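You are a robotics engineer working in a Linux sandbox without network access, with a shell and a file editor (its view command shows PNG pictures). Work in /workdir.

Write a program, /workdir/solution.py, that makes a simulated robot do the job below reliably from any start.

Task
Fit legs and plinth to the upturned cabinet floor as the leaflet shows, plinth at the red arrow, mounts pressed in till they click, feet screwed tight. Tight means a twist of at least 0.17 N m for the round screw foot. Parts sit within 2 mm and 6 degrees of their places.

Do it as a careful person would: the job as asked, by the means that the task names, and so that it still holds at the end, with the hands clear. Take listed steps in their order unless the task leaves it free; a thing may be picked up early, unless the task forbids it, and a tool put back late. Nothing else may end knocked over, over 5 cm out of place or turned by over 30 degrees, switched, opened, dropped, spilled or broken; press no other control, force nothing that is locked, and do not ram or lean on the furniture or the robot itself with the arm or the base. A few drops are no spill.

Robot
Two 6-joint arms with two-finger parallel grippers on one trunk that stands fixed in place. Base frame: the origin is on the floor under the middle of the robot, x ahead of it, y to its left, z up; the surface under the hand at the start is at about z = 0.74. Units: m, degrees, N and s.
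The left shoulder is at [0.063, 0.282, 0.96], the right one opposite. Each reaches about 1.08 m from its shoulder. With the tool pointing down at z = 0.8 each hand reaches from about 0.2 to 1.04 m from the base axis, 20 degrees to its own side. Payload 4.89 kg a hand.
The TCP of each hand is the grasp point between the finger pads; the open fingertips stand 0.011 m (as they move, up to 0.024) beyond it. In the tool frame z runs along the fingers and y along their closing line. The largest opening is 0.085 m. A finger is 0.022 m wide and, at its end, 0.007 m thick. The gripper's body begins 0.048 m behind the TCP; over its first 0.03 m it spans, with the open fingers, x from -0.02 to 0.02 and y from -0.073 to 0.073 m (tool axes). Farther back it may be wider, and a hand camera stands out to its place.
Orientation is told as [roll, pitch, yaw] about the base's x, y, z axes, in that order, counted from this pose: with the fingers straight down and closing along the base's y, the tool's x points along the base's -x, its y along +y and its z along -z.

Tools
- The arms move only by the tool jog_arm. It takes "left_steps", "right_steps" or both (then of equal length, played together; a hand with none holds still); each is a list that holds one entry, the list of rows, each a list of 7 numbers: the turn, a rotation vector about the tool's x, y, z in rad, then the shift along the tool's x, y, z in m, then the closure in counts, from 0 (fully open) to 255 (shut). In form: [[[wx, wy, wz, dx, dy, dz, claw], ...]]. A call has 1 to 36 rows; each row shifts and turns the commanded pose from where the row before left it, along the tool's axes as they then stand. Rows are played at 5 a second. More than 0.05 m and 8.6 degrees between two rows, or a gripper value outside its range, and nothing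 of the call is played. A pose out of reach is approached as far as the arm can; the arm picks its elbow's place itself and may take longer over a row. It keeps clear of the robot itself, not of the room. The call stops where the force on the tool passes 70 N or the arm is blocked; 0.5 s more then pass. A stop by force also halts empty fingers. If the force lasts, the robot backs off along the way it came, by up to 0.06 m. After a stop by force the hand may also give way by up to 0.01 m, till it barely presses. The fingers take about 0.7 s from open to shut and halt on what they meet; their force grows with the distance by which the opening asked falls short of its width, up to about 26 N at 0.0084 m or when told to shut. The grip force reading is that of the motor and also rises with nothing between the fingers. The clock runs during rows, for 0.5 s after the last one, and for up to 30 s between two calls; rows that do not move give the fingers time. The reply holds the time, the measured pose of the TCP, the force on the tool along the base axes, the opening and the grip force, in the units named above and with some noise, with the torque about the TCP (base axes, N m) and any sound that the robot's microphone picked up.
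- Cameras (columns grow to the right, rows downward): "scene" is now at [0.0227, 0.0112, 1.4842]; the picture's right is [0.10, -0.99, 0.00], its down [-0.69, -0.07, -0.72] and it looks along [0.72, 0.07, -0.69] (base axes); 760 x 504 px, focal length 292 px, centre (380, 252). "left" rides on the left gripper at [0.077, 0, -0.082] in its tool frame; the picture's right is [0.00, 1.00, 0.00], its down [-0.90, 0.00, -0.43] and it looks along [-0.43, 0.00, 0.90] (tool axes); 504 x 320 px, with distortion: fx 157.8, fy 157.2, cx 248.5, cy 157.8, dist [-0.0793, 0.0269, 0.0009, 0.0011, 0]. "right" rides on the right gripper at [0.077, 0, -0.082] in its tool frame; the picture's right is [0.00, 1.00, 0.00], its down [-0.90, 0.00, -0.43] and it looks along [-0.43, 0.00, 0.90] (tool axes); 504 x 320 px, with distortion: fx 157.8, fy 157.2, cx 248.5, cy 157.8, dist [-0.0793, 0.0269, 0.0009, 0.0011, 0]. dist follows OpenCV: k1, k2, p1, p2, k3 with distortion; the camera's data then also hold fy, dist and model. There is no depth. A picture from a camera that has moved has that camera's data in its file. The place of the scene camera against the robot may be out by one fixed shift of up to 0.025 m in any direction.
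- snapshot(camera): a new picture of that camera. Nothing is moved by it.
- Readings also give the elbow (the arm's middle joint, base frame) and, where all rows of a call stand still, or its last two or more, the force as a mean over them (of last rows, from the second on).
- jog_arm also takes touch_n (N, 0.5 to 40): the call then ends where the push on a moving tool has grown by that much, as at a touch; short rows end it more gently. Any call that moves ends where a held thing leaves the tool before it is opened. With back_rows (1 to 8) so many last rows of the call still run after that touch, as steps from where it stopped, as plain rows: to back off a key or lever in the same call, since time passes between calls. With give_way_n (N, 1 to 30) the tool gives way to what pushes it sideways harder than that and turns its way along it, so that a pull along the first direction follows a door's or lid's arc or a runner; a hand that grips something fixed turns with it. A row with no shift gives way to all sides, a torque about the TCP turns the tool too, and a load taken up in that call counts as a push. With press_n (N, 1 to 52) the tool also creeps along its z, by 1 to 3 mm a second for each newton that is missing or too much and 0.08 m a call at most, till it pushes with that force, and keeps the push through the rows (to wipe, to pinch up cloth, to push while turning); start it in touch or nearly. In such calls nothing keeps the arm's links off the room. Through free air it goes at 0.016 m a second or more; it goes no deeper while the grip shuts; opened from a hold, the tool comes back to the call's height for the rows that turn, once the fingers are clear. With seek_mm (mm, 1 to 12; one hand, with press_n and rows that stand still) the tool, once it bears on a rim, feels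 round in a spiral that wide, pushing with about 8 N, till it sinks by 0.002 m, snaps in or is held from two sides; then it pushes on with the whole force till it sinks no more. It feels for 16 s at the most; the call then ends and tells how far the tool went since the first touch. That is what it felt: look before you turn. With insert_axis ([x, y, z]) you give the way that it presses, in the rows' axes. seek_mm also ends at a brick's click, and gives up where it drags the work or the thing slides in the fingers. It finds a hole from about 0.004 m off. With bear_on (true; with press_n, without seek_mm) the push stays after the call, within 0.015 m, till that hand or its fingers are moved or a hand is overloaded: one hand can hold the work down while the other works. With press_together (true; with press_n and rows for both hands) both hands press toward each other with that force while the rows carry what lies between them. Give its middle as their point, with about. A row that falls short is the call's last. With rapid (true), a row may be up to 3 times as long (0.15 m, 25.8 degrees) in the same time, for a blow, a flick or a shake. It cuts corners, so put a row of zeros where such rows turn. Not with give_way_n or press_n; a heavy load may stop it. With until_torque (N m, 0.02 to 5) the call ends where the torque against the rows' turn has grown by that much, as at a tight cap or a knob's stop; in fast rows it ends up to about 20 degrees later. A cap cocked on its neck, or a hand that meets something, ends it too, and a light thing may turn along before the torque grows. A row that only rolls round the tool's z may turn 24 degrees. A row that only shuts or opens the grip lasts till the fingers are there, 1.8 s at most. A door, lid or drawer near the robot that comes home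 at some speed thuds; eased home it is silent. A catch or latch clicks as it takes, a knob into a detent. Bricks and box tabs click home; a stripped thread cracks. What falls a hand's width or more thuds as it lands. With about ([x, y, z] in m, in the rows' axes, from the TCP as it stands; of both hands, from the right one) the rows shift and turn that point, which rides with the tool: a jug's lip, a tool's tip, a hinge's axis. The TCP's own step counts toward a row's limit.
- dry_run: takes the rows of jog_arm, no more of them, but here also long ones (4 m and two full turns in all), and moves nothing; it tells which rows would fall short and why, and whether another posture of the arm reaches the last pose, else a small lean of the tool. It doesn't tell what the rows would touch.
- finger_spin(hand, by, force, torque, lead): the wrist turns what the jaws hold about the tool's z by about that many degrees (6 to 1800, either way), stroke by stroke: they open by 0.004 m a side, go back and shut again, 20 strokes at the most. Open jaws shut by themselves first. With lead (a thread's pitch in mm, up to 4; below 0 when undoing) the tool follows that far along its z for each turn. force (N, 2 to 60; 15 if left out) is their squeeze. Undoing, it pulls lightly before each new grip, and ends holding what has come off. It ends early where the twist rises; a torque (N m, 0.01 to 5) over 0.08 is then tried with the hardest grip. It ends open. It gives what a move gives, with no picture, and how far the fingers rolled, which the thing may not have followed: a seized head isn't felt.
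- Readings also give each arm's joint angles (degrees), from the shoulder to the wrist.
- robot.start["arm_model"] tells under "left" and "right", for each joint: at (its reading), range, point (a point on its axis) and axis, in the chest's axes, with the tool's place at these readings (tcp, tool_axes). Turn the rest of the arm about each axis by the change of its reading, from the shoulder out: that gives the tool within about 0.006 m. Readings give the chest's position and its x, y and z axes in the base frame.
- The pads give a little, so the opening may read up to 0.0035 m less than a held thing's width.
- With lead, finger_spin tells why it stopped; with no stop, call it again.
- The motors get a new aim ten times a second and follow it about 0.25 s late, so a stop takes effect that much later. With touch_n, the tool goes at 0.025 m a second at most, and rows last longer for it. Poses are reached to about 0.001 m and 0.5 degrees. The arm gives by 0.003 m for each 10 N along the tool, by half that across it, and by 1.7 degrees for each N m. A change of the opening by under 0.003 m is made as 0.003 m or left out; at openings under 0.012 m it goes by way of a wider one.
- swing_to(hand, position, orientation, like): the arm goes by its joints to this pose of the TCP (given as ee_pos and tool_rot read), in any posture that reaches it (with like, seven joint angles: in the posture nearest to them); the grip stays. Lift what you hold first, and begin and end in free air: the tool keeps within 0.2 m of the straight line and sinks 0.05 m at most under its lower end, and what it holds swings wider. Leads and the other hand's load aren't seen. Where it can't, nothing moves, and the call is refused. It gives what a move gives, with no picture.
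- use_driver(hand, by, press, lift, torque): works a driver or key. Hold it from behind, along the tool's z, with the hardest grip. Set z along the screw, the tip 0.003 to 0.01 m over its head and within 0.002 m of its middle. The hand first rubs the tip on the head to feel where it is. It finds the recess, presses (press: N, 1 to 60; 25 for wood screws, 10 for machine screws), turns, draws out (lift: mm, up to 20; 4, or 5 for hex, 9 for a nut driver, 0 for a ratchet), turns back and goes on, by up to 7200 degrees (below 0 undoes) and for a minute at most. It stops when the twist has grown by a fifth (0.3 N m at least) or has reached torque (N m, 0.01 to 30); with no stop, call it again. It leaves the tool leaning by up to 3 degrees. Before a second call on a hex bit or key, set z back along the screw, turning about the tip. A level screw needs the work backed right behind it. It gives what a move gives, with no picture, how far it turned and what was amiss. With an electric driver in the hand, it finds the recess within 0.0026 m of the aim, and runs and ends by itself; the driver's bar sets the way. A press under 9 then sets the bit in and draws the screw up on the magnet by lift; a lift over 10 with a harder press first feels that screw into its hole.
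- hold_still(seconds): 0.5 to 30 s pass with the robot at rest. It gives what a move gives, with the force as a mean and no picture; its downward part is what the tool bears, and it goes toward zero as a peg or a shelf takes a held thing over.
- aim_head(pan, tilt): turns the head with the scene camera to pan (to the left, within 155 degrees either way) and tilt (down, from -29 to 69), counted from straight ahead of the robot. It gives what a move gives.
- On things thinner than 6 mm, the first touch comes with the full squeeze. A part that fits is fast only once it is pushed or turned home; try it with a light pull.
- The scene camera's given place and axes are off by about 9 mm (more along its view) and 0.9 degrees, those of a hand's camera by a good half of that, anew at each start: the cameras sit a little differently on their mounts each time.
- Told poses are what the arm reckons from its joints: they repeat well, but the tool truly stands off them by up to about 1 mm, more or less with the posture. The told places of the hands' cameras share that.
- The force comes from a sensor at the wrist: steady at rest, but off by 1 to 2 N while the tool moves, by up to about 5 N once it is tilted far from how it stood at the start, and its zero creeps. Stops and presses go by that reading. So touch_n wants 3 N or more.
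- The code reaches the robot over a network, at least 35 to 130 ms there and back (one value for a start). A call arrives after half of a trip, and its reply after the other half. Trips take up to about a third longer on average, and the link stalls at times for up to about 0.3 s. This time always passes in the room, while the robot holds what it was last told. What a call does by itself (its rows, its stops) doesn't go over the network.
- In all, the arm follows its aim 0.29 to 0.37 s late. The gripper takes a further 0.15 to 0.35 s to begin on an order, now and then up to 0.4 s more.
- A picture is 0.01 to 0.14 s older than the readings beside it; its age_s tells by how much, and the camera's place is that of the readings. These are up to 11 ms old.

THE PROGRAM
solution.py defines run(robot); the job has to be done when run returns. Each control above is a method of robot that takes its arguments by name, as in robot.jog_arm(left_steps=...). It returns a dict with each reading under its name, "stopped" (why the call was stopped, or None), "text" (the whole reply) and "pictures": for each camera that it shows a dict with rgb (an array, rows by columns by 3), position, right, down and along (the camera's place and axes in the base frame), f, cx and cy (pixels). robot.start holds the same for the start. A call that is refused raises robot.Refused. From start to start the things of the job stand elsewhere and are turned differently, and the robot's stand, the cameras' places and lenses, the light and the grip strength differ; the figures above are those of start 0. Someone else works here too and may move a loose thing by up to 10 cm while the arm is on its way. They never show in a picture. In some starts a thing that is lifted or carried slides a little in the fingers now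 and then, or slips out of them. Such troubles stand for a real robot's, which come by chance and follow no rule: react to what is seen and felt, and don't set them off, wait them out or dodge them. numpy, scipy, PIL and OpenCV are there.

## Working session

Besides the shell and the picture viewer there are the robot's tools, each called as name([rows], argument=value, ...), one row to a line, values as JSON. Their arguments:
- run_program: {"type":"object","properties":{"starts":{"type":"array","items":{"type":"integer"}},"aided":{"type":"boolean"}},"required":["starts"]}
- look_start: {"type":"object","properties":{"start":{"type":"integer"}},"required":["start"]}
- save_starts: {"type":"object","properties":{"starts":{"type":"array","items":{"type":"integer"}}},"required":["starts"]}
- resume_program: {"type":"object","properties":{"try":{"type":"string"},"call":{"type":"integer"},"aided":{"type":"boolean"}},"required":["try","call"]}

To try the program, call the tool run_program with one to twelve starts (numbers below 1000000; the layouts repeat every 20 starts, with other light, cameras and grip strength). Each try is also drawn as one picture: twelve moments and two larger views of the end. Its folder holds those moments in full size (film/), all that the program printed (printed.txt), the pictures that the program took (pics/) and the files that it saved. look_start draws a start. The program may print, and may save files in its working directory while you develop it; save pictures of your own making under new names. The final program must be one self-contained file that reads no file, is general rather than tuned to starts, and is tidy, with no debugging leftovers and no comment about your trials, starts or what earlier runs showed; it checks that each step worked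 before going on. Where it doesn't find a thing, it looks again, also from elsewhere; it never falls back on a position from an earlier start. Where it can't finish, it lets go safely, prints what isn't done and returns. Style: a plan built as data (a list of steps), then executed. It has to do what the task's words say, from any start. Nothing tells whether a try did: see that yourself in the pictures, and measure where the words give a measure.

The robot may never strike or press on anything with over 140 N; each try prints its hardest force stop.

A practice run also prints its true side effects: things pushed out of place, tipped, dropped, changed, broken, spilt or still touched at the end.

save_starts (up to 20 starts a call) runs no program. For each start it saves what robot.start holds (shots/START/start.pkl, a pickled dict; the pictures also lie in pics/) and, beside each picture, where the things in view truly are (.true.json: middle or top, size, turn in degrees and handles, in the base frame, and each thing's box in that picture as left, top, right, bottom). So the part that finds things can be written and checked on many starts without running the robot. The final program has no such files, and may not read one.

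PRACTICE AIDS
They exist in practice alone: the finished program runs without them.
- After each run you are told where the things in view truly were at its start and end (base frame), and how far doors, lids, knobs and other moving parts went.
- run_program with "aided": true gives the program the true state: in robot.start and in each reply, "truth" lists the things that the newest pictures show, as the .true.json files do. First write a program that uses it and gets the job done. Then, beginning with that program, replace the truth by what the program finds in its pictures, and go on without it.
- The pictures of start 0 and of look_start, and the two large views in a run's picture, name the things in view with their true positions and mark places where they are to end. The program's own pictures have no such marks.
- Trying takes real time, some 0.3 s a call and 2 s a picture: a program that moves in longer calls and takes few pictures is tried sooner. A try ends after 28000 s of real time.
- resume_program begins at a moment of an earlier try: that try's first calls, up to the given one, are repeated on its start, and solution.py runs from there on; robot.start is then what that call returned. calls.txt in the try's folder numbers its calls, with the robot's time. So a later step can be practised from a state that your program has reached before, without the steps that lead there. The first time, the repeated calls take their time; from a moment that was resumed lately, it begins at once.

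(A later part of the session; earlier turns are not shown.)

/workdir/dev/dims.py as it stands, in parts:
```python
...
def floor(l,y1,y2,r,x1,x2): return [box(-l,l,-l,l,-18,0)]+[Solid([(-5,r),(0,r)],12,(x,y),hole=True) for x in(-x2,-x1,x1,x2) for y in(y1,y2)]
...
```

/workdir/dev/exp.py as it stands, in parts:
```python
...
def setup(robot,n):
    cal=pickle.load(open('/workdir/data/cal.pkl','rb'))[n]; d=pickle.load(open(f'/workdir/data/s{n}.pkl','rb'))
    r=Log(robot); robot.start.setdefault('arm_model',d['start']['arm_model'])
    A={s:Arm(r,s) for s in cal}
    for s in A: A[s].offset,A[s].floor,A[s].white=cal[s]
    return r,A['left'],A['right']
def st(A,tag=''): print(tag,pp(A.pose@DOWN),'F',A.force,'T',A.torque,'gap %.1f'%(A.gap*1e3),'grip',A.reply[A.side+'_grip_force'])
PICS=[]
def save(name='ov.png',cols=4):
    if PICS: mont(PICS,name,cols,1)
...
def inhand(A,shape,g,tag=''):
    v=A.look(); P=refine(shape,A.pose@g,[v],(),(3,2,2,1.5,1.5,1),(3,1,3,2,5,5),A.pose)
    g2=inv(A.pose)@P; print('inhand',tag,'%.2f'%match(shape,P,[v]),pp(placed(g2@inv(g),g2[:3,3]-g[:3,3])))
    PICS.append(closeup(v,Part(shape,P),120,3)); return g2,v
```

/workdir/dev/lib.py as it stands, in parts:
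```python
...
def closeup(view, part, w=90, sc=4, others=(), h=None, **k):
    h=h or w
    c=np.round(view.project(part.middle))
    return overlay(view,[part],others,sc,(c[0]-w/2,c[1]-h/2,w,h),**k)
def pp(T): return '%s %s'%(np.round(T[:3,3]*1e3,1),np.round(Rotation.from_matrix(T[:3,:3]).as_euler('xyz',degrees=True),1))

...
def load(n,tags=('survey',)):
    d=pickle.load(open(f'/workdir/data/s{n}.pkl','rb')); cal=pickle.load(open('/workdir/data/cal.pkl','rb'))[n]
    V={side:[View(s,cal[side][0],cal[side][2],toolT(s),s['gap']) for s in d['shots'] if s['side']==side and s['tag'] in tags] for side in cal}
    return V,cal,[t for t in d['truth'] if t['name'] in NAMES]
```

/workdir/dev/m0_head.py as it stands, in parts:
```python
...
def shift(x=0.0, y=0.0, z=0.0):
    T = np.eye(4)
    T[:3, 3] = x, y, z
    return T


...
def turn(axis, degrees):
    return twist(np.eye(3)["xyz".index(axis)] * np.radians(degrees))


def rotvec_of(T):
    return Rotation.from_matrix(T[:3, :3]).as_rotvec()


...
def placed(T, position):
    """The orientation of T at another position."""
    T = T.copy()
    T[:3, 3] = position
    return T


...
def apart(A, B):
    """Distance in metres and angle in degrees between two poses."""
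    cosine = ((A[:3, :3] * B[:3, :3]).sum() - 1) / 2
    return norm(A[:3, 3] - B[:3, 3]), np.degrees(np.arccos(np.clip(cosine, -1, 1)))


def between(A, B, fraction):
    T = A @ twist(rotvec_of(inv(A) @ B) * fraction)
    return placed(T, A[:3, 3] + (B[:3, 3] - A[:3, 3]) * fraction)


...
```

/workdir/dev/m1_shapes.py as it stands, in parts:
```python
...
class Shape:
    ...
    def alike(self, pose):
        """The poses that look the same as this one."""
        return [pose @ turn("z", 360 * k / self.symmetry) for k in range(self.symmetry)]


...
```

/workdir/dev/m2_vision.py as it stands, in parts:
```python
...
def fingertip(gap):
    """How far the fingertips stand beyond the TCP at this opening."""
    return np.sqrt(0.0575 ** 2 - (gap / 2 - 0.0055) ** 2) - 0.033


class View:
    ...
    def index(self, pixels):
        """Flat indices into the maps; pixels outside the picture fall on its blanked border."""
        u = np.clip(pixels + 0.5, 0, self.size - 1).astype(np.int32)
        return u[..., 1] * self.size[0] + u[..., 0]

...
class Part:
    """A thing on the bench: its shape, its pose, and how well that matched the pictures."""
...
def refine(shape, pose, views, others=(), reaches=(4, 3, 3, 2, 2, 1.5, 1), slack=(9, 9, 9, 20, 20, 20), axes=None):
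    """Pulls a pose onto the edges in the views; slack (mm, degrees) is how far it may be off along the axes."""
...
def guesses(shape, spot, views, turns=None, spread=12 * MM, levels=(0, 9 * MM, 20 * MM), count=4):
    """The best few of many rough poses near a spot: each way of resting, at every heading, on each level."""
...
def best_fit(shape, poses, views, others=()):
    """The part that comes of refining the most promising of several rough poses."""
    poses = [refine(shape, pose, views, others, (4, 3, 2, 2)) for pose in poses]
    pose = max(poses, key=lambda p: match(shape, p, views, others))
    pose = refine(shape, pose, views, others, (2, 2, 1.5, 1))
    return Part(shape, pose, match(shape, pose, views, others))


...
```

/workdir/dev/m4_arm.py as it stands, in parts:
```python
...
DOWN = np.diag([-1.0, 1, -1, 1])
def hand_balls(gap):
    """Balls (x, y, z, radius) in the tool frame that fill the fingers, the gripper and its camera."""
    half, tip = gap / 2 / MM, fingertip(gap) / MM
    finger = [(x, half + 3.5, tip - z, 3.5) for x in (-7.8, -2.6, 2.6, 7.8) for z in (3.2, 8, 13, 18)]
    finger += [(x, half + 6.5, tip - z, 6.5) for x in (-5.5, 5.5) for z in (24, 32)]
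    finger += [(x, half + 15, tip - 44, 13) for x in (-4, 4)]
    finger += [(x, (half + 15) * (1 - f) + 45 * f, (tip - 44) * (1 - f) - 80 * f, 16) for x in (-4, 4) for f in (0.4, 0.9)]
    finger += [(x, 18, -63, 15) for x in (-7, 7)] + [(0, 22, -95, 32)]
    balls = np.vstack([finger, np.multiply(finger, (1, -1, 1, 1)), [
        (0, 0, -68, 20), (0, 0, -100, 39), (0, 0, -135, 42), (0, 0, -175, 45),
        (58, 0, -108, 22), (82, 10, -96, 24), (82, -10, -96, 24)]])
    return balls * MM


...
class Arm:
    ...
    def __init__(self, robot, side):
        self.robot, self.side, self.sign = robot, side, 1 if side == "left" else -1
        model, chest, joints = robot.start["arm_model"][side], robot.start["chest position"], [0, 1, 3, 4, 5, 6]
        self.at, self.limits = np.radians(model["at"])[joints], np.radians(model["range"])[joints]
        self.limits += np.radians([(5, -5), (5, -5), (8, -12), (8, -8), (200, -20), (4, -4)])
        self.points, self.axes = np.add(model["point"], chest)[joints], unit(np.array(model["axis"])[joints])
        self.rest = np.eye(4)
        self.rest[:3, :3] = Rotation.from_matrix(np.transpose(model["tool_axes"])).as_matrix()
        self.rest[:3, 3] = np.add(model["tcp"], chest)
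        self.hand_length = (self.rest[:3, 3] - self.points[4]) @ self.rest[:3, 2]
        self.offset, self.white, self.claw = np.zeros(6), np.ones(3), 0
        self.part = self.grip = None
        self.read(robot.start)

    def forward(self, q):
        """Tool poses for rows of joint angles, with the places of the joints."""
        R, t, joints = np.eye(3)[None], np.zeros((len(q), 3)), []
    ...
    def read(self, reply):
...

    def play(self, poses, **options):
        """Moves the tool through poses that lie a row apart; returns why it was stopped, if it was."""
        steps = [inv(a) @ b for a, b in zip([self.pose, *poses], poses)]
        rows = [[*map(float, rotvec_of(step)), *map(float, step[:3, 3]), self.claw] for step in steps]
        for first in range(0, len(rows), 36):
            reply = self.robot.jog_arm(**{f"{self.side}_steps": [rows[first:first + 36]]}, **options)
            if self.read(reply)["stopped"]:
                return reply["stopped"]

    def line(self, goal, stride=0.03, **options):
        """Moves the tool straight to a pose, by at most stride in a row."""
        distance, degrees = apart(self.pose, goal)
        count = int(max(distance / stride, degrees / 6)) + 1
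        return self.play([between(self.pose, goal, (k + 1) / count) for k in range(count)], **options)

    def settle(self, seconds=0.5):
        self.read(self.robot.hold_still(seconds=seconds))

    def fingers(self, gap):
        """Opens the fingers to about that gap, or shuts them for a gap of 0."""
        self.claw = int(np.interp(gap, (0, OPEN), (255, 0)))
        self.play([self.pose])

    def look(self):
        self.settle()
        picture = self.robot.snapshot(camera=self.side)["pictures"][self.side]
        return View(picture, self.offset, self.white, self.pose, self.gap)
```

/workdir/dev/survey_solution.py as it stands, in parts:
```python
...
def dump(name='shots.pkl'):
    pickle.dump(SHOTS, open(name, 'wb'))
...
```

View /workdir/pics/a.png

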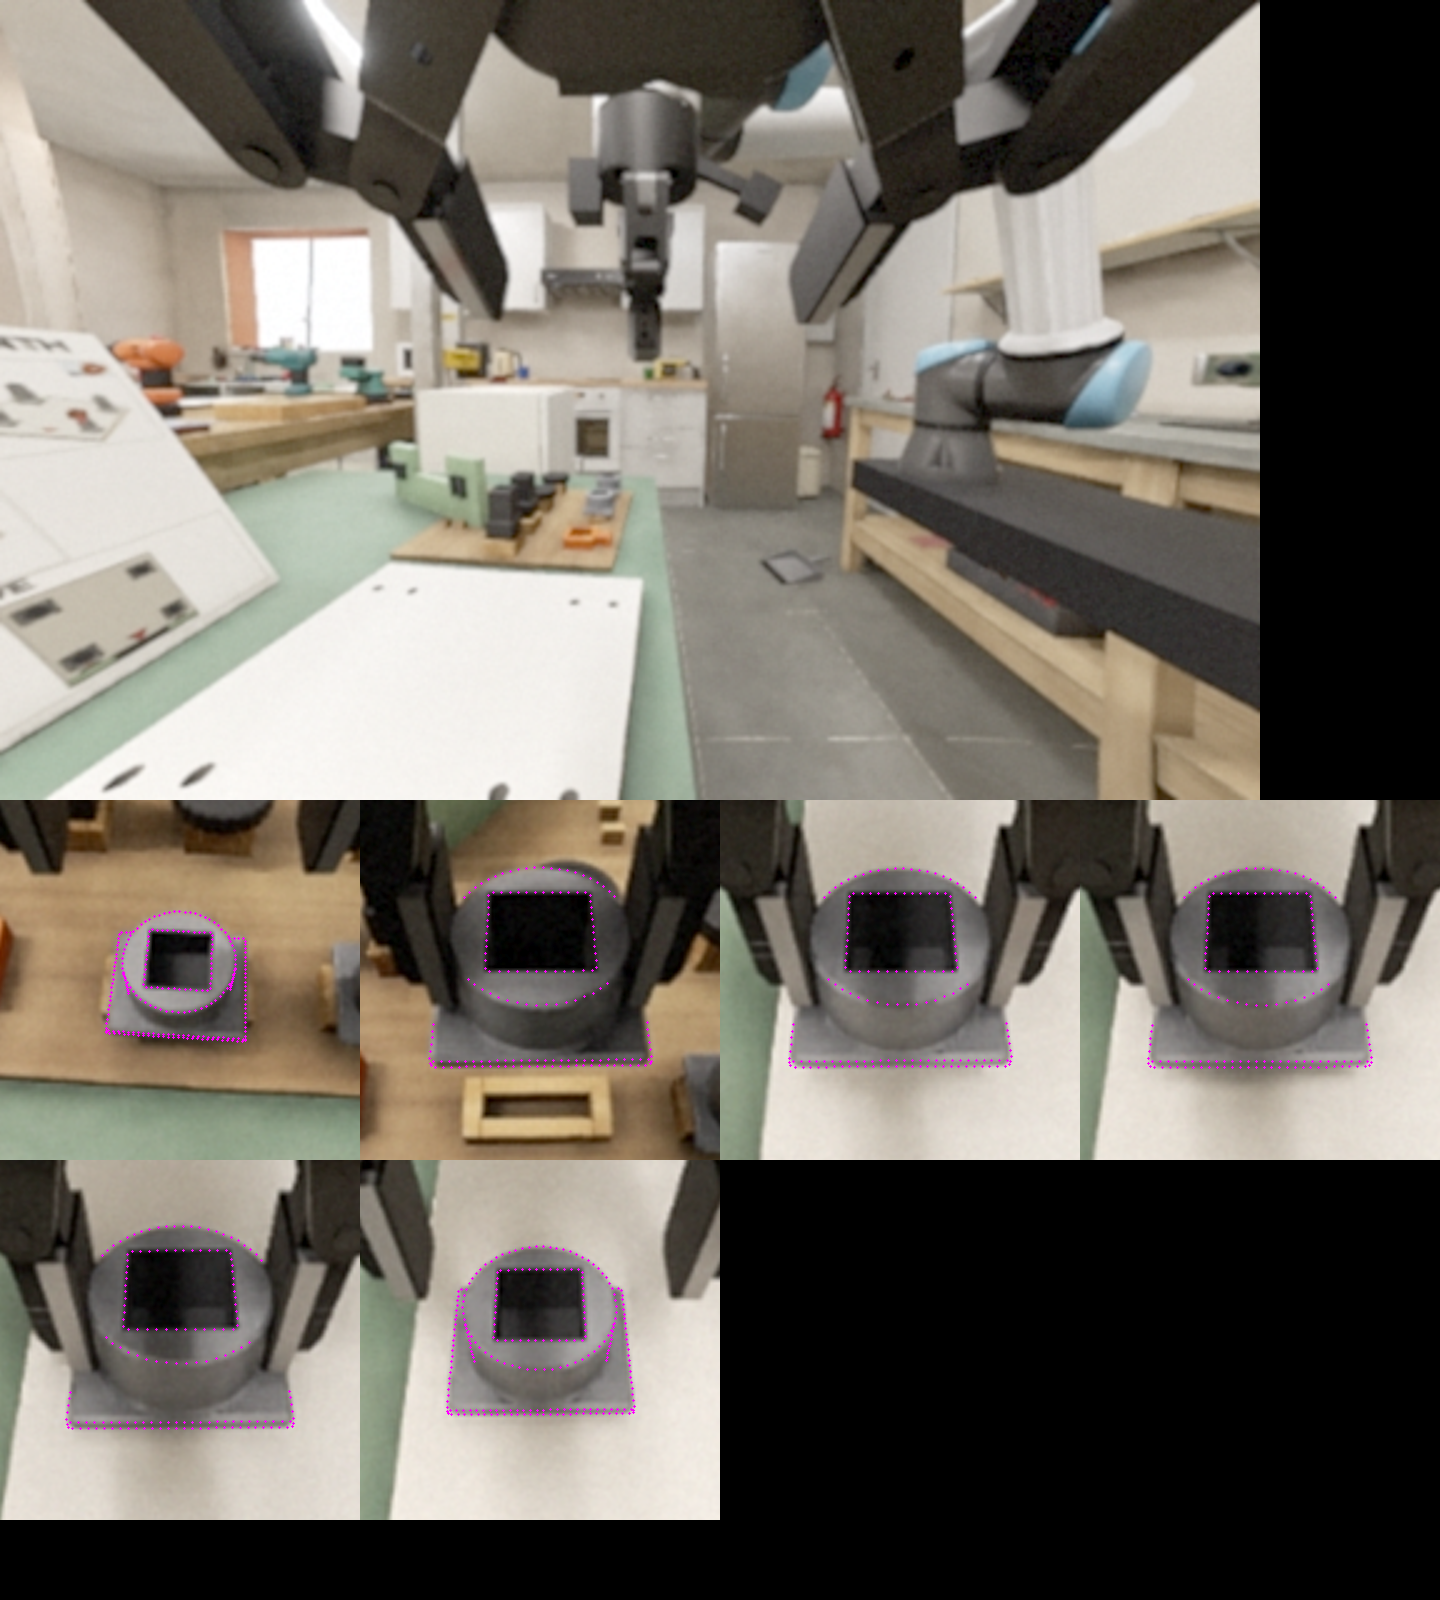

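```bash
cd /workdir && python - <<'EOF'
s=open('dev/m4_arm.py').read()
s=s.replace("(58, 0, -108, 22), (82, 10, -96, 24), (82, -10, -96, 24)]])","(58, 0, -120, 18)]])")
s=s.replace("finger += [(x, 18, -63, 15) for x in (-7, 7)] + [(0, 22, -95, 32)]","finger += [(-7, 18, -63, 15), (7, 18, -63, 15), (0, 22, -95, 32), (88, 12, -102, 23), (-45, 12, -98, 19), (-45, 12, -122, 19)]")
s=s.replace('''        self.read(robot.start)

''','''        self.read(robot.start)
        self.aim = self.pose

''')
a=s.index('    def play('); b=s.index('    def settle')
s=s[:a]+'''    def play(self, poses, **options):
        """Moves the tool through poses that lie a row apart; returns why it was stopped, if it was."""
        steps = [inv(a) @ b for a, b in zip([self.aim, *poses], poses)]
        rows = [[*map(float, rotvec_of(step)), *map(float, step[:3, 3]), self.claw] for step in steps]
        for first in range(0, len(rows), 36):
            reply = self.read(self.robot.jog_arm(**{f"{self.side}_steps": [rows[first:first + 36]]}, **options))
            self.aim = self.pose if reply["stopped"] or "press_n" in options else poses[-1]
            if reply["stopped"]:
                return reply["stopped"]

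    def line(self, goal, stride=0.03, **options):
        """Moves the tool straight to a pose, by at most stride in a row."""
        distance, degrees = apart(self.aim, goal)
        count = int(max(distance / stride, degrees / 6)) + 1
        return self.play([between(self.aim, goal, (k + 1) / count) for k in range(count)], **options)

    def trim(self, goal):
        """Brings the tool exactly to a pose close by, in free air."""
        for _ in range(3):
            self.settle()
            distance, degrees = apart(self.pose, goal)
            if distance < 0.25 * MM and degrees < 0.25:
                break
            self.aim = self.pose
            self.line(goal)

'''+s[b:]
s=s.replace("self.play([self.pose])","self.play([self.aim])")
open('dev/m4_arm.py','w').write(s)
EOF
cat >> dev/exp.py <<'EOF'
def pick(A,shape,xy,G0,width,near=None):
    A.line(placed(A.aim,np.r_[A.aim[:2,3],.96]),.045); A.line(shift(*xy,.96)@DOWN,.045)
    V=[]; z=.9 if shape in(LEG,VENT) else .87
    for dy in (0,.07,-.07):
        A.line(shift(xy[0],xy[1]+dy,z)@DOWN,.045); V.append(A.look())
    p=best_fit(shape,[near] if near is not None else guesses(shape,np.r_[xy,0],V,[turn('z',a) for a in range(0,360,10)],spread=9*MM),V)
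    print('found',shape.name,'%.2f'%p.score,pp(p.pose)); PICS.append(closeup(V[0],p,120,3))
    P=min(shape.alike(p.pose),key=lambda T:apart(T@G0,DOWN)[1]); G=P@G0
    A.fingers(width+.014); A.line(shift(z=.05)@G); A.trim(shift(z=.05)@G); A.line(G,touch_n=8); A.fingers(0); st(A,'shut'); g0=inv(A.pose)@P
    A.line(placed(A.aim,np.r_[A.aim[:2,3],.93])); g,v=inhand(A,shape,g0); return g
def bring(A,shape,g,goal,h):
    goal=min(shape.alike(goal),key=lambda T:apart(T@inv(g),DOWN)[1])
    T=shift(z=h+.01)@goal@inv(g); A.line(placed(T,np.r_[T[:2,3],.93]),.045); A.line(T); g,v=inhand(A,shape,g)
    A.trim(shift(z=h+.003)@goal@inv(g)); rel(A,g,goal,'pre'); return g,goal
def rel(A,g,goal,tag): print('  ',tag,pp(inv(goal)@A.pose@g),'F',A.force,'T',A.torque,'gap %.1f'%(A.gap*1e3),A.reply.get('heard',''))
def leave(A,shape,goal,width):
    A.fingers(width+.014); A.line(shift(z=.05)@A.aim); v=A.look()
    P=refine(shape,goal,[v]); print('end',pp(inv(goal)@P)); PICS.append(closeup(v,Part(shape,P),120,3))
def top(z,w,yaw=90,y=0): return shift(0,y,z+fingertip(w))@turn('z',yaw)@DOWN
EOF
cat > solution.py <<'EOF'
exec(open('/workdir/dev/exp.py').read())
def run(robot):
    r,L,A=setup(robot,106)
    try:
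        L.line(shift(.45,.55,1.05)@DOWN,.045)
        for sx,mxy,lxy,cxy,C in ((-1,(.6,-.197),(.694,-.13),(.593,-.097),A),(1,(.605,-.291),(.725,-.066),(.625,.35),L)):
            site=A.floor@shift(sx*.098,-.078)
            g=pick(A,MOUNT,mxy,top(.006,.043),.043); g,goal=bring(A,MOUNT,g,site,.012)
            A.line(goal@inv(g),.002,touch_n=4); rel(A,g,goal,'touch')
            for f in (20,24,28,32,40):
                A.play([A.aim]*6,press_n=f); rel(A,g,goal,'press %d'%f)
            leave(A,MOUNT,goal,.043)
            g=pick(A,LEG,lxy,top(.03,.028),.028); g,goal=bring(A,LEG,g,site@shift(z=.025),.02)
            A.line(goal@inv(g)@shift(z=.003),.002,touch_n=4); rel(A,g,goal,'touch')
            for f in (8,15,25,35):
                A.play([A.aim]*6,press_n=f); rel(A,g,goal,'press %d'%f)
            leave(A,LEG,goal,.028)
            if C is L: A.line(shift(.45,-.5,1.05)@DOWN,.045)
            g=pick(C,CATCH,cxy,top(.003,.039),.039); g,goal=bring(C,CATCH,g,C.floor@shift(sx*.098,-.078,.047),.039)
            C.line(goal@inv(g)@shift(z=.003),.002,touch_n=4); rel(C,g,goal,'touch')
            for f in (8,15,25):
                C.play([C.aim]*6,press_n=f); rel(C,g,goal,'press %d'%f)
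            leave(C,CATCH,goal,.039)
        L.line(shift(.45,.55,1.05)@DOWN,.045)
        g=pick(A,FOOT,(.698,-.208),top(-.001,.051),.051); g,goal=bring(A,FOOT,g,A.floor@shift(-.098,-.078,.086),.024)
        A.line(goal@inv(g),.002,touch_n=4); rel(A,g,goal,'touch')
        for f in (6,12):
            A.play([A.aim]*6,press_n=f); rel(A,g,goal,'press %d'%f)
        inhand(A,FOOT,g); pickle.dump((g,goal),open('/workdir/data/g.pkl','wb'))
    finally: save(cols=6)
EOF
```

```text
(no output)
```

run_program(starts=[106], aided=true)

```text
start 106: the program ran to its end; ended at 391 s after 300 calls; force stops 0; side effects: plinth foot2 is still touched; picture: runs/009_start106/film.png
truly, at the start (base frame, m): upturned cabinet floor middle [0.735, 0.13, 0.75], turned -90.0 degrees; square black leg middle [0.725, 0.344, 0.79], turned -90.0 degrees; square black leg middle [0.725, -0.066, 0.79], turned -177.0 degrees; square black leg middle [0.822, 0.496, 0.789], turned 151.0 degrees; square black leg middle [0.694, -0.13, 0.79], turned -87.0 degrees; orange plinth catch middle [0.625, 0.35, 0.757], turned -90.0 degrees; orange plinth catch middle [0.593, -0.097, 0.757], turned -87.0 degrees; green plinth middle [0.799, -0.176, 0.798], turned -87.0 degrees; silver plinth vent middle [0.871, 0.401, 0.773], turned 38.0 degrees; grey leg mount middle [0.599, 0.604, 0.758], turned -176.0 degrees; grey leg mount middle [0.573, 0.448, 0.763], turned -179.0 degrees; grey leg mount middle [0.6, -0.197, 0.768], turned -87.0 degrees; grey leg mount middle [0.605, -0.291, 0.768], turned -87.0 degrees; round screw foot middle [0.725, 0.538, 0.768], turned -90.0 degrees; round screw foot middle [0.697, 0.44, 0.767], turned -4.0 degrees; round screw foot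 middle [0.698, -0.208, 0.768], turned -87.0 degrees
truly, at the end (base frame, m): upturned cabinet floor middle [0.735, 0.13, 0.75], turned -90.0 degrees; square black leg middle [0.725, 0.344, 0.79], turned -90.0 degrees; square black leg middle [0.657, 0.032, 0.808], turned 180.0 degrees; square black leg middle [0.822, 0.496, 0.789], turned 151.0 degrees; square black leg middle [0.657, 0.228, 0.808], turned -90.0 degrees; orange plinth catch middle [0.647, 0.032, 0.818], turned -90.0 degrees; orange plinth catch middle [0.648, 0.228, 0.818], turned -90.0 degrees; green plinth middle [0.799, -0.176, 0.798], turned -87.0 degrees; silver plinth vent middle [0.871, 0.401, 0.773], turned 38.0 degrees; grey leg mount middle [0.599, 0.604, 0.758], turned -176.0 degrees; grey leg mount middle [0.573, 0.448, 0.763], turned -179.0 degrees; grey leg mount middle [0.657, 0.228, 0.768], turned -90.0 degrees; grey leg mount middle [0.657, 0.032, 0.768], turned -90.0 degrees; round screw foot middle [0.725, 0.538, 0.768], turned -90.0 degrees; round screw foot middle [0.697, 0.44, 0.767], turned -4.0 degrees; round screw foot middle [0.657, 0.228, 0.855], turned -88.0 degrees
4.6] T [-0.06  0.24  0.01] gap 28.0 
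   press 25 [-0.1  0.7  2.2] [ 0.1 -0.  -0.1] F [-4.  -3.4 24.3] T [-0.1   0.31  0.01] gap 28.0 
   press 35 [-0.5  1.2  2. ] [ 0.5  0.1 -0.1] F [-4.  -4.2 33.8] T [-0.08  0.22  0.01] gap 28.0 
end [0.  1.1 1.4] [-0.4 -0.2 -0.6]
found catch 0.54 [633.5 351.6 747.9] [  2.4  -0.6 -90.2]
shut [632.  351.7 773.1] [-0.3 -2.3  0. ] F [0.1 0.1 0. ] T [-0.02 -0.01  0.01] gap 38.8 grip 40.0
inhand  0.62 [-0.3  1.5  0.9] [0.  1.6 0.4]
inhand  0.53 [ 0.1  0.5 -0.4] [-0.7  1.1 -0.5]
   pre [ 0.1  0.  41.4] [ 0.  -0.4 -0.1] F [-0.1 -0.1 -0.4] T [ 0.01 -0.02  0.01] gap 38.8 
   > jog_arm {'touch_n': 4} t 329.3 | stopped in row 22 (left hand): the force on the tool changed by as much as was asked; the commanded pose now lies on the row's line, as far along as the tool got | ["stopped in row 22 (left hand): the force on the tool changed by as much as was asked; the commanded pose now lies on the row's line, as far along as the tool got"] ['stopped in row 22 (left hand)', 'truth']
   touch [0.3 0.  3.3] [ 0.  -0.4 -0.1] F [-0.5 -0.4  0.8] T [ 0.08 -0.13  0.02] gap 38.8 
   press 8 [0.2 0.3 3.1] [ 0.  -0.2 -0.1] F [-1.9  0.4  8. ] T [ 0.14 -0.05  0.02] gap 38.8 
   press 15 [0.6 0.9 3.1] [ 0.  -0.2 -0.1] F [-2.9  0.8 14.2] T [0.2  0.06 0.02] gap 38.8 
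   press 25 [0.7 1.5 3. ] [ 0.1 -0.2 -0.1] F [-4.7  1.6 24.3] T [0.27 0.11 0.02] gap 38.8 
end [1.1 1.2 2. ] [-0.8 -0.8 -0.6]
found foot 0.72 [ 698.2 -207.7  776.1] [  2.4  -1.8 140.6]
shut [ 699.1 -207.5  795.7] [-0.4  2.8  0.4] F [ 0.5 -0.5  0.6] T [ 0.06  0.11 -0.01] gap 51.1 grip 39.5
inhand  0.46 [0.2 0.4 0.2] [-0.2 -1.8  0. ]
inhand  0.46 [-0.6  0.   0.7] [-0.3 -1.2 -0.1]
   pre [ 0.6  0.  26.8] [ 0.2 -0.  -0. ] F [ 0.1 -0.2 -0.4] T [0.   0.04 0.  ] gap 51.1 
   > jog_arm {'touch_n': 4} t 386.3 | stopped in row 8 (right hand): the force on the tool changed by as much as was asked; the commanded pose now lies on the row's line, as far along as the tool got | ["stopped in row 8 (right hand): the force on the tool changed by as much as was asked; the commanded pose now lies on the row's line, as far along as the tool got"] ['stopped in row 8 (right hand)', 'truth']
   touch [ 0.7  0.1 15.3] [ 0.1 -0.  -0. ] F [0.2 0.1 0.7] T [-0.02  0.02  0.  ] gap 51.1 
   press 6 [ 0.6  0.1 15.3] [ 0.2 -0.1 -0. ] F [0.1 0.1 5.8] T [-0.09  0.08 -0.01] gap 51.1 
   press 12 [ 0.5  0.2 15.2] [ 0.3 -0.1 -0. ] F [-0.2  0.1 11.2] T [-0.17  0.09 -0.02] gap 51.1 
inhand  0.46 [-0.2  0.   0.3] [-0.3 -0.6 -0.4]
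```

```bash
cd /workdir && d=$(ls -d runs/* | tail -1); grep -v "changed by as much" $d/printed.txt | cut -c1-170; cp $d/ov.png pics/a.png; tail -3 $d/calls.txt
```

```text
found mount 0.59 [ 599.7 -196.7  763.1] [ -0.8  -0.1 -87.1]
shut [ 600.1 -196.1  791.6] [0.  0.7 2.8] F [-0.4  0.   2.8] T [-0.05  0.02 -0.01] gap 41.6 grip 39.4
inhand  0.40 [-0.3  1.   0.1] [-0.4  0.2 -0. ]
inhand  0.42 [-0.2 -0.3 -0.3] [-0.  -0.1  0. ]
   pre [-0.3  0.3 14.9] [-0.   0.1 -0.1] F [-0.2 -0.1 -0.3] T [0.   0.   0.01] gap 41.6 
   touch [-0.1  0.4  9.3] [-0.  -0.  -0.1] F [-0.5 -0.2 -0.1] T [ 0.   -0.06  0.01] gap 41.6 
   press 20 [-0.4  0.3  1.8] [-0.1 -0.   0.1] F [-4.2 -4.6 18.9] T [-0.01  0.29  0.06] gap 41.6 
   press 24 [0.2 0.5 1. ] [-0.1 -0.  -0. ] F [-5.5 -6.1 23.2] T [-0.01  0.33  0.04] gap 41.6 snap
   press 28 [0.2 0.6 1. ] [-0. -0. -0.] F [-6.4 -6.6 26.9] T [-0.05  0.31  0.02] gap 41.6 
   press 32 [0.2 0.6 0.9] [ 0.1 -0.  -0. ] F [-7.4 -7.2 30.2] T [-0.09  0.27  0.04] gap 41.6 
   press 40 [0.4 0.9 0.1] [ 0.4 -0.1 -0. ] F [-9.3 -9.2 38.7] T [-0.14  0.18  0.01] gap 41.6 
end [-0.  -0.6  1. ] [-1.9 -0.  -0.2]
found leg 0.61 [ 694.6 -129.8  771.4] [  0.   -0.3 -87.1]
shut [ 694.3 -128.9  825.9] [-0.3 -0.3  2.6] F [ 0.1 -0.2  0.7] T [0.   0.   0.01] gap 28.0 grip 39.8
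inhand  0.58 [-0.3  0.8 -0.1] [-0.2  0.   1. ]
inhand  0.46 [-0.1  0.1  0. ] [0.1 0.1 0.1]
   pre [ 0.4 -0.6 22.7] [ 0.   0.1 -0.1] F [0.4 0.1 0. ] T [-0.03  0.07  0.  ] gap 28.0 
   touch [ 0.2 -0.   2.3] [ 0.   0.1 -0.1] F [0.2 0.1 0.5] T [-0.01  0.01  0.01] gap 28.0 
   press 8 [0.1 0.1 2.2] [ 0.   0.1 -0.1] F [-0.4 -0.1  7.4] T [-0.13  0.12  0.  ] gap 28.0 
   press 15 [0.  0.1 2.2] [ 0.  -0.  -0.1] F [-1.6 -1.1 14.4] T [-0.2   0.16  0.  ] gap 28.0 
   press 25 [-0.1  0.4  2.1] [ 0.1  0.1 -0.1] F [-3.  -2.7 24.9] T [-0.26  0.31  0.  ] gap 28.0 
   press 35 [-0.7  0.9  1.8] [ 0.5  0.3 -0.1] F [-3.3 -4.2 33.1] T [-0.25  0.15  0.  ] gap 28.0 
end [-0.3  0.3  1.7] [-0.5  0.1  0.4]
found catch 0.66 [602.9 -96.3 750.7] [  1.    0.2 -87.1]
shut [602.3 -96.  776.1] [ 0.4 -0.7  2.5] F [ 0.1 -0.6  0.4] T [0.07 0.02 0.01] gap 39.2 grip 39.4
inhand  0.67 [0.  0.9 0.1] [0.  0.9 0.4]
inhand  0.59 [ 0.4 -0.2 -0. ] [-0.1  0.4 -0.1]
   pre [-0.6 -0.1 42.8] [-0.3 -0.2  0.1] F [ 0.1 -0.4  0.1] T [0.05 0.02 0.  ] gap 39.2 
   touch [-0.8  0.4  3.5] [-0.3 -0.1  0.1] F [-0.3 -0.7  0.7] T [ 0.08 -0.03  0.01] gap 39.2 
   press 8 [-0.9  0.5  3.3] [-0.3 -0.   0.1] F [-1.  -1.6  7.5] T [0.09 0.04 0.  ] gap 39.2 
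   press 15 [-0.8  0.6  3.3] [-0.3  0.1  0.1] F [-2.1 -0.4 13.9] T [ 0.05  0.07 -0.01] gap 39.2 
   press 25 [-0.9  0.7  3.2] [-0.2  0.1  0.1] F [-4.1 -1.8 24.8] T [-0.04  0.17 -0.03] gap 39.2 
end [-1.   0.4  3.2] [-0.5  0.3 -0. ]
found mount 0.56 [ 604.1 -290.6  763.4] [ -1.3  -0.3 -87.6]
shut [ 605.1 -290.4  791.6] [-0.3  1.3  2.6] F [ 0.3 -0.1  0.3] T [-0.02  0.04  0.01] gap 41.6 grip 39.3
inhand  0.39 [-0.8  0.4  0.3] [-0.4 -1.4 -0.7]
inhand  0.43 [ 0.   0.  -0.4] [ 0.2 -0.2  0.3]
   pre [-0.3  0.3 14.8] [ 0.5 -0.2 -0.1] F [ 0.2 -0.3  0.2] T [0.03 0.03 0.02] gap 41.6 
   touch [-0.4  0.8  2.6] [ 0.5 -0.2 -0.1] F [ 0.4 -0.1  0.9] T [0.01 0.06 0.  ] gap 41.6 
   press 20 [-0.1  0.6  1. ] [ 0.6 -0.1 -0.1] F [-2.7 -0.9 18.4] T [-0.01  0.13  0.02] gap 41.6 snap
   press 24 [-0.1  0.5  1. ] [ 0.7 -0.1  0. ] F [-4.3 -4.  24.7] T [-0.01  0.08  0.03] gap 41.6 
   press 28 [-0.2  0.6  1. ] [ 0.6  0.  -0.1] F [-5.2 -4.5 28.4] T [-0.02  0.13 -0.02] gap 41.6 
   press 32 [-0.2  0.6  1. ] [ 0.6  0.  -0.1] F [-6.3 -5.2 32.8] T [-0.03  0.18 -0.01] gap 41.6 
   press 40 [-0.2  1.  -0.5] [ 0.7 -0.1  0. ] F [-7.3 -6.1 39.3] T [-0.1   0.21  0.02] gap 41.6 
end [-0.2 -0.2  1.2] [-1.6 -0.  -0.1]
found leg 0.58 [724.7 -66.2 771. ] [ 2.2  0.4 92.6]
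shut [727.3 -65.6 825.6] [-0.4  2.3  2.6] F [ 0.4 -0.2  0.5] T [0.01 0.06 0.  ] gap 28.0 grip 39.4
inhand  0.57 [-0.1  0.9 -0.2] [-0.4  0.4  0.4]
inhand  0.47 [ 0.  -0.1  0.2] [-0.1  0.  -0.4]
   pre [ 0.2  0.4 22.6] [ 0.1 -0.  -0.1] F [-0.1 -0.3 -0.1] T [ 0.03 -0.01  0.01] gap 28.0 
   touch [0.2 0.3 2.2] [ 0.1 -0.  -0.1] F [ 0.6 -0.1  1.1] T [0.03 0.06 0.01] gap 28.0 
   press 8 [0.1 0.4 2.2] [ 0.1 -0.  -0.1] F [-0.8 -1.   7. ] T [0.   0.15 0.01] gap 28.0 
   press 15 [-0.   0.5  2.2] [ 0.1 -0.  -0.1] F [-2.6 -2.  14.6] T [-0.06  0.24  0.01] gap 28.0 
   press 25 [-0.1  0.7  2.2] [ 0.1 -0.  -0.1] F [-4.  -3.4 24.3] T [-0.1   0.31  0.01] gap 28.0 
   press 35 [-0.5  1.2  2. ] [ 0.5  0.1 -0.1] F [-4.  -4.2 33.8] T [-0.08  0.22  0.01] gap 28.0 
end [0.  1.1 1.4] [-0.4 -0.2 -0.6]
found catch 0.54 [633.5 351.6 747.9] [  2.4  -0.6 -90.2]
shut [632.  351.7 773.1] [-0.3 -2.3  0. ] F [0.1 0.1 0. ] T [-0.02 -0.01  0.01] gap 38.8 grip 40.0
inhand  0.62 [-0.3  1.5  0.9] [0.  1.6 0.4]
inhand  0.53 [ 0.1  0.5 -0.4] [-0.7  1.1 -0.5]
   pre [ 0.1  0.  41.4] [ 0.  -0.4 -0.1] F [-0.1 -0.1 -0.4] T [ 0.01 -0.02  0.01] gap 38.8 
   touch [0.3 0.  3.3] [ 0.  -0.4 -0.1] F [-0.5 -0.4  0.8] T [ 0.08 -0.13  0.02] gap 38.8 
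   press 8 [0.2 0.3 3.1] [ 0.  -0.2 -0.1] F [-1.9  0.4  8. ] T [ 0.14 -0.05  0.02] gap 38.8 
   press 15 [0.6 0.9 3.1] [ 0.  -0.2 -0.1] F [-2.9  0.8 14.2] T [0.2  0.06 0.02] gap 38.8 
   press 25 [0.7 1.5 3. ] [ 0.1 -0.2 -0.1] F [-4.7  1.6 24.3] T [0.27 0.11 0.02] gap 38.8 
end [1.1 1.2 2. ] [-0.8 -0.8 -0.6]
found foot 0.72 [ 698.2 -207.7  776.1] [  2.4  -1.8 140.6]
shut [ 699.1 -207.5  795.7] [-0.4  2.8  0.4] F [ 0.5 -0.5  0.6] T [ 0.06  0.11 -0.01] gap 51.1 grip 39.5
inhand  0.46 [0.2 0.4 0.2] [-0.2 -1.8  0. ]
inhand  0.46 [-0.6  0.   0.7] [-0.3 -1.2 -0.1]
   pre [ 0.6  0.  26.8] [ 0.2 -0.  -0. ] F [ 0.1 -0.2 -0.4] T [0.   0.04 0.  ] gap 51.1 
   touch [ 0.7  0.1 15.3] [ 0.1 -0.  -0. ] F [0.2 0.1 0.7] T [-0.02  0.02  0.  ] gap 51.1 
   press 6 [ 0.6  0.1 15.3] [ 0.2 -0.1 -0. ] F [0.1 0.1 5.8] T [-0.09  0.08 -0.01] gap 51.1 
   press 12 [ 0.5  0.2 15.2] [ 0.3 -0.1 -0. ] F [-0.2  0.1 11.2] T [-0.17  0.09 -0.02] gap 51.1 
inhand  0.46 [-0.2  0.   0.3] [-0.3 -0.6 -0.4]
298 390.2 s jog_arm
299 391.3 s hold_still
300 391.4 s snapshot
```

View /workdir/pics/a.png

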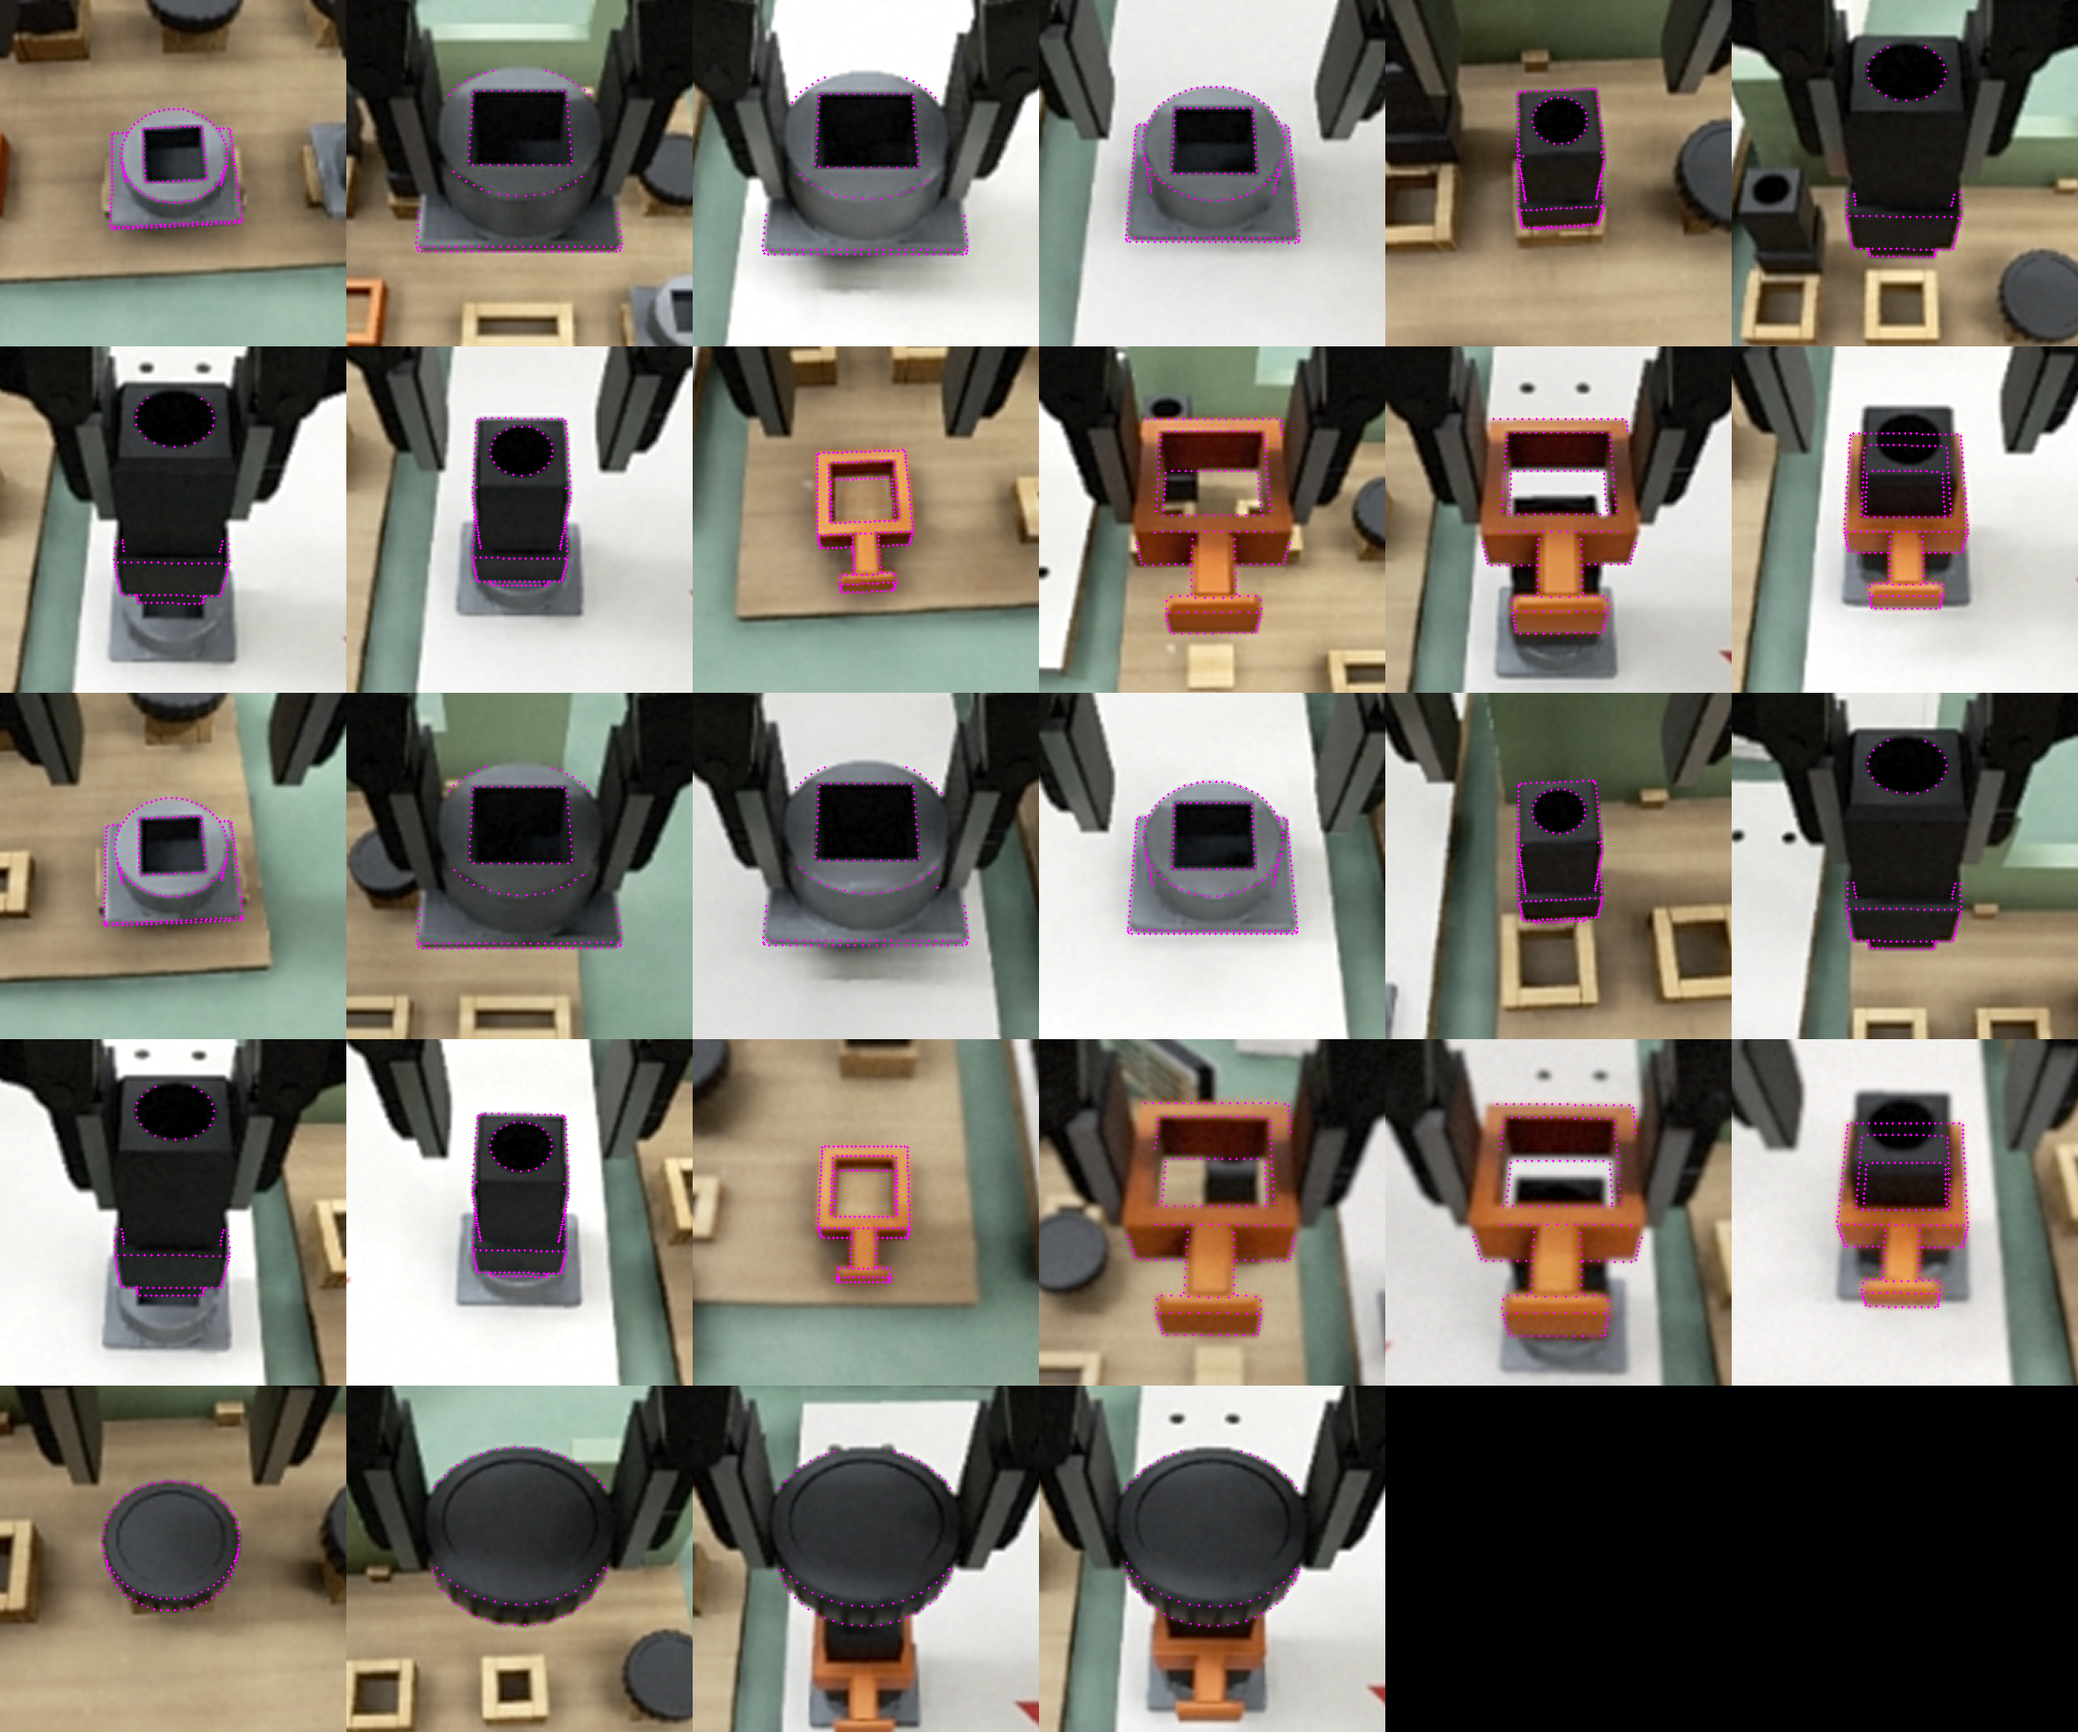

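```bash
cd /workdir && cat > solution.py <<'EOF'
exec(open('/workdir/dev/exp.py').read())
def run(robot):
    r,L,A=setup(robot,106); A.claw=255; r.loud=True
    g,goal=pickle.load(open('/workdir/data/g.pkl','rb'))
    try:
        for k in range(6):
            rep=A.read(r.finger_spin(hand='right',by=360,force=15,torque=0.25,lead=3)); rel(A,g,goal,'spin'); A.aim=A.pose
            v=A.look(); P=refine(FOOT,goal@shift(z=.008),[v],(),(6,6,4,3,2,2,1),(.1,.1,9,.1,.1,.1)); print('foot',pp(inv(goal)@P)); PICS.append(closeup(v,Part(FOOT,P),120,3))
    finally: save(cols=6)
EOF
```

```text
(no output)
```

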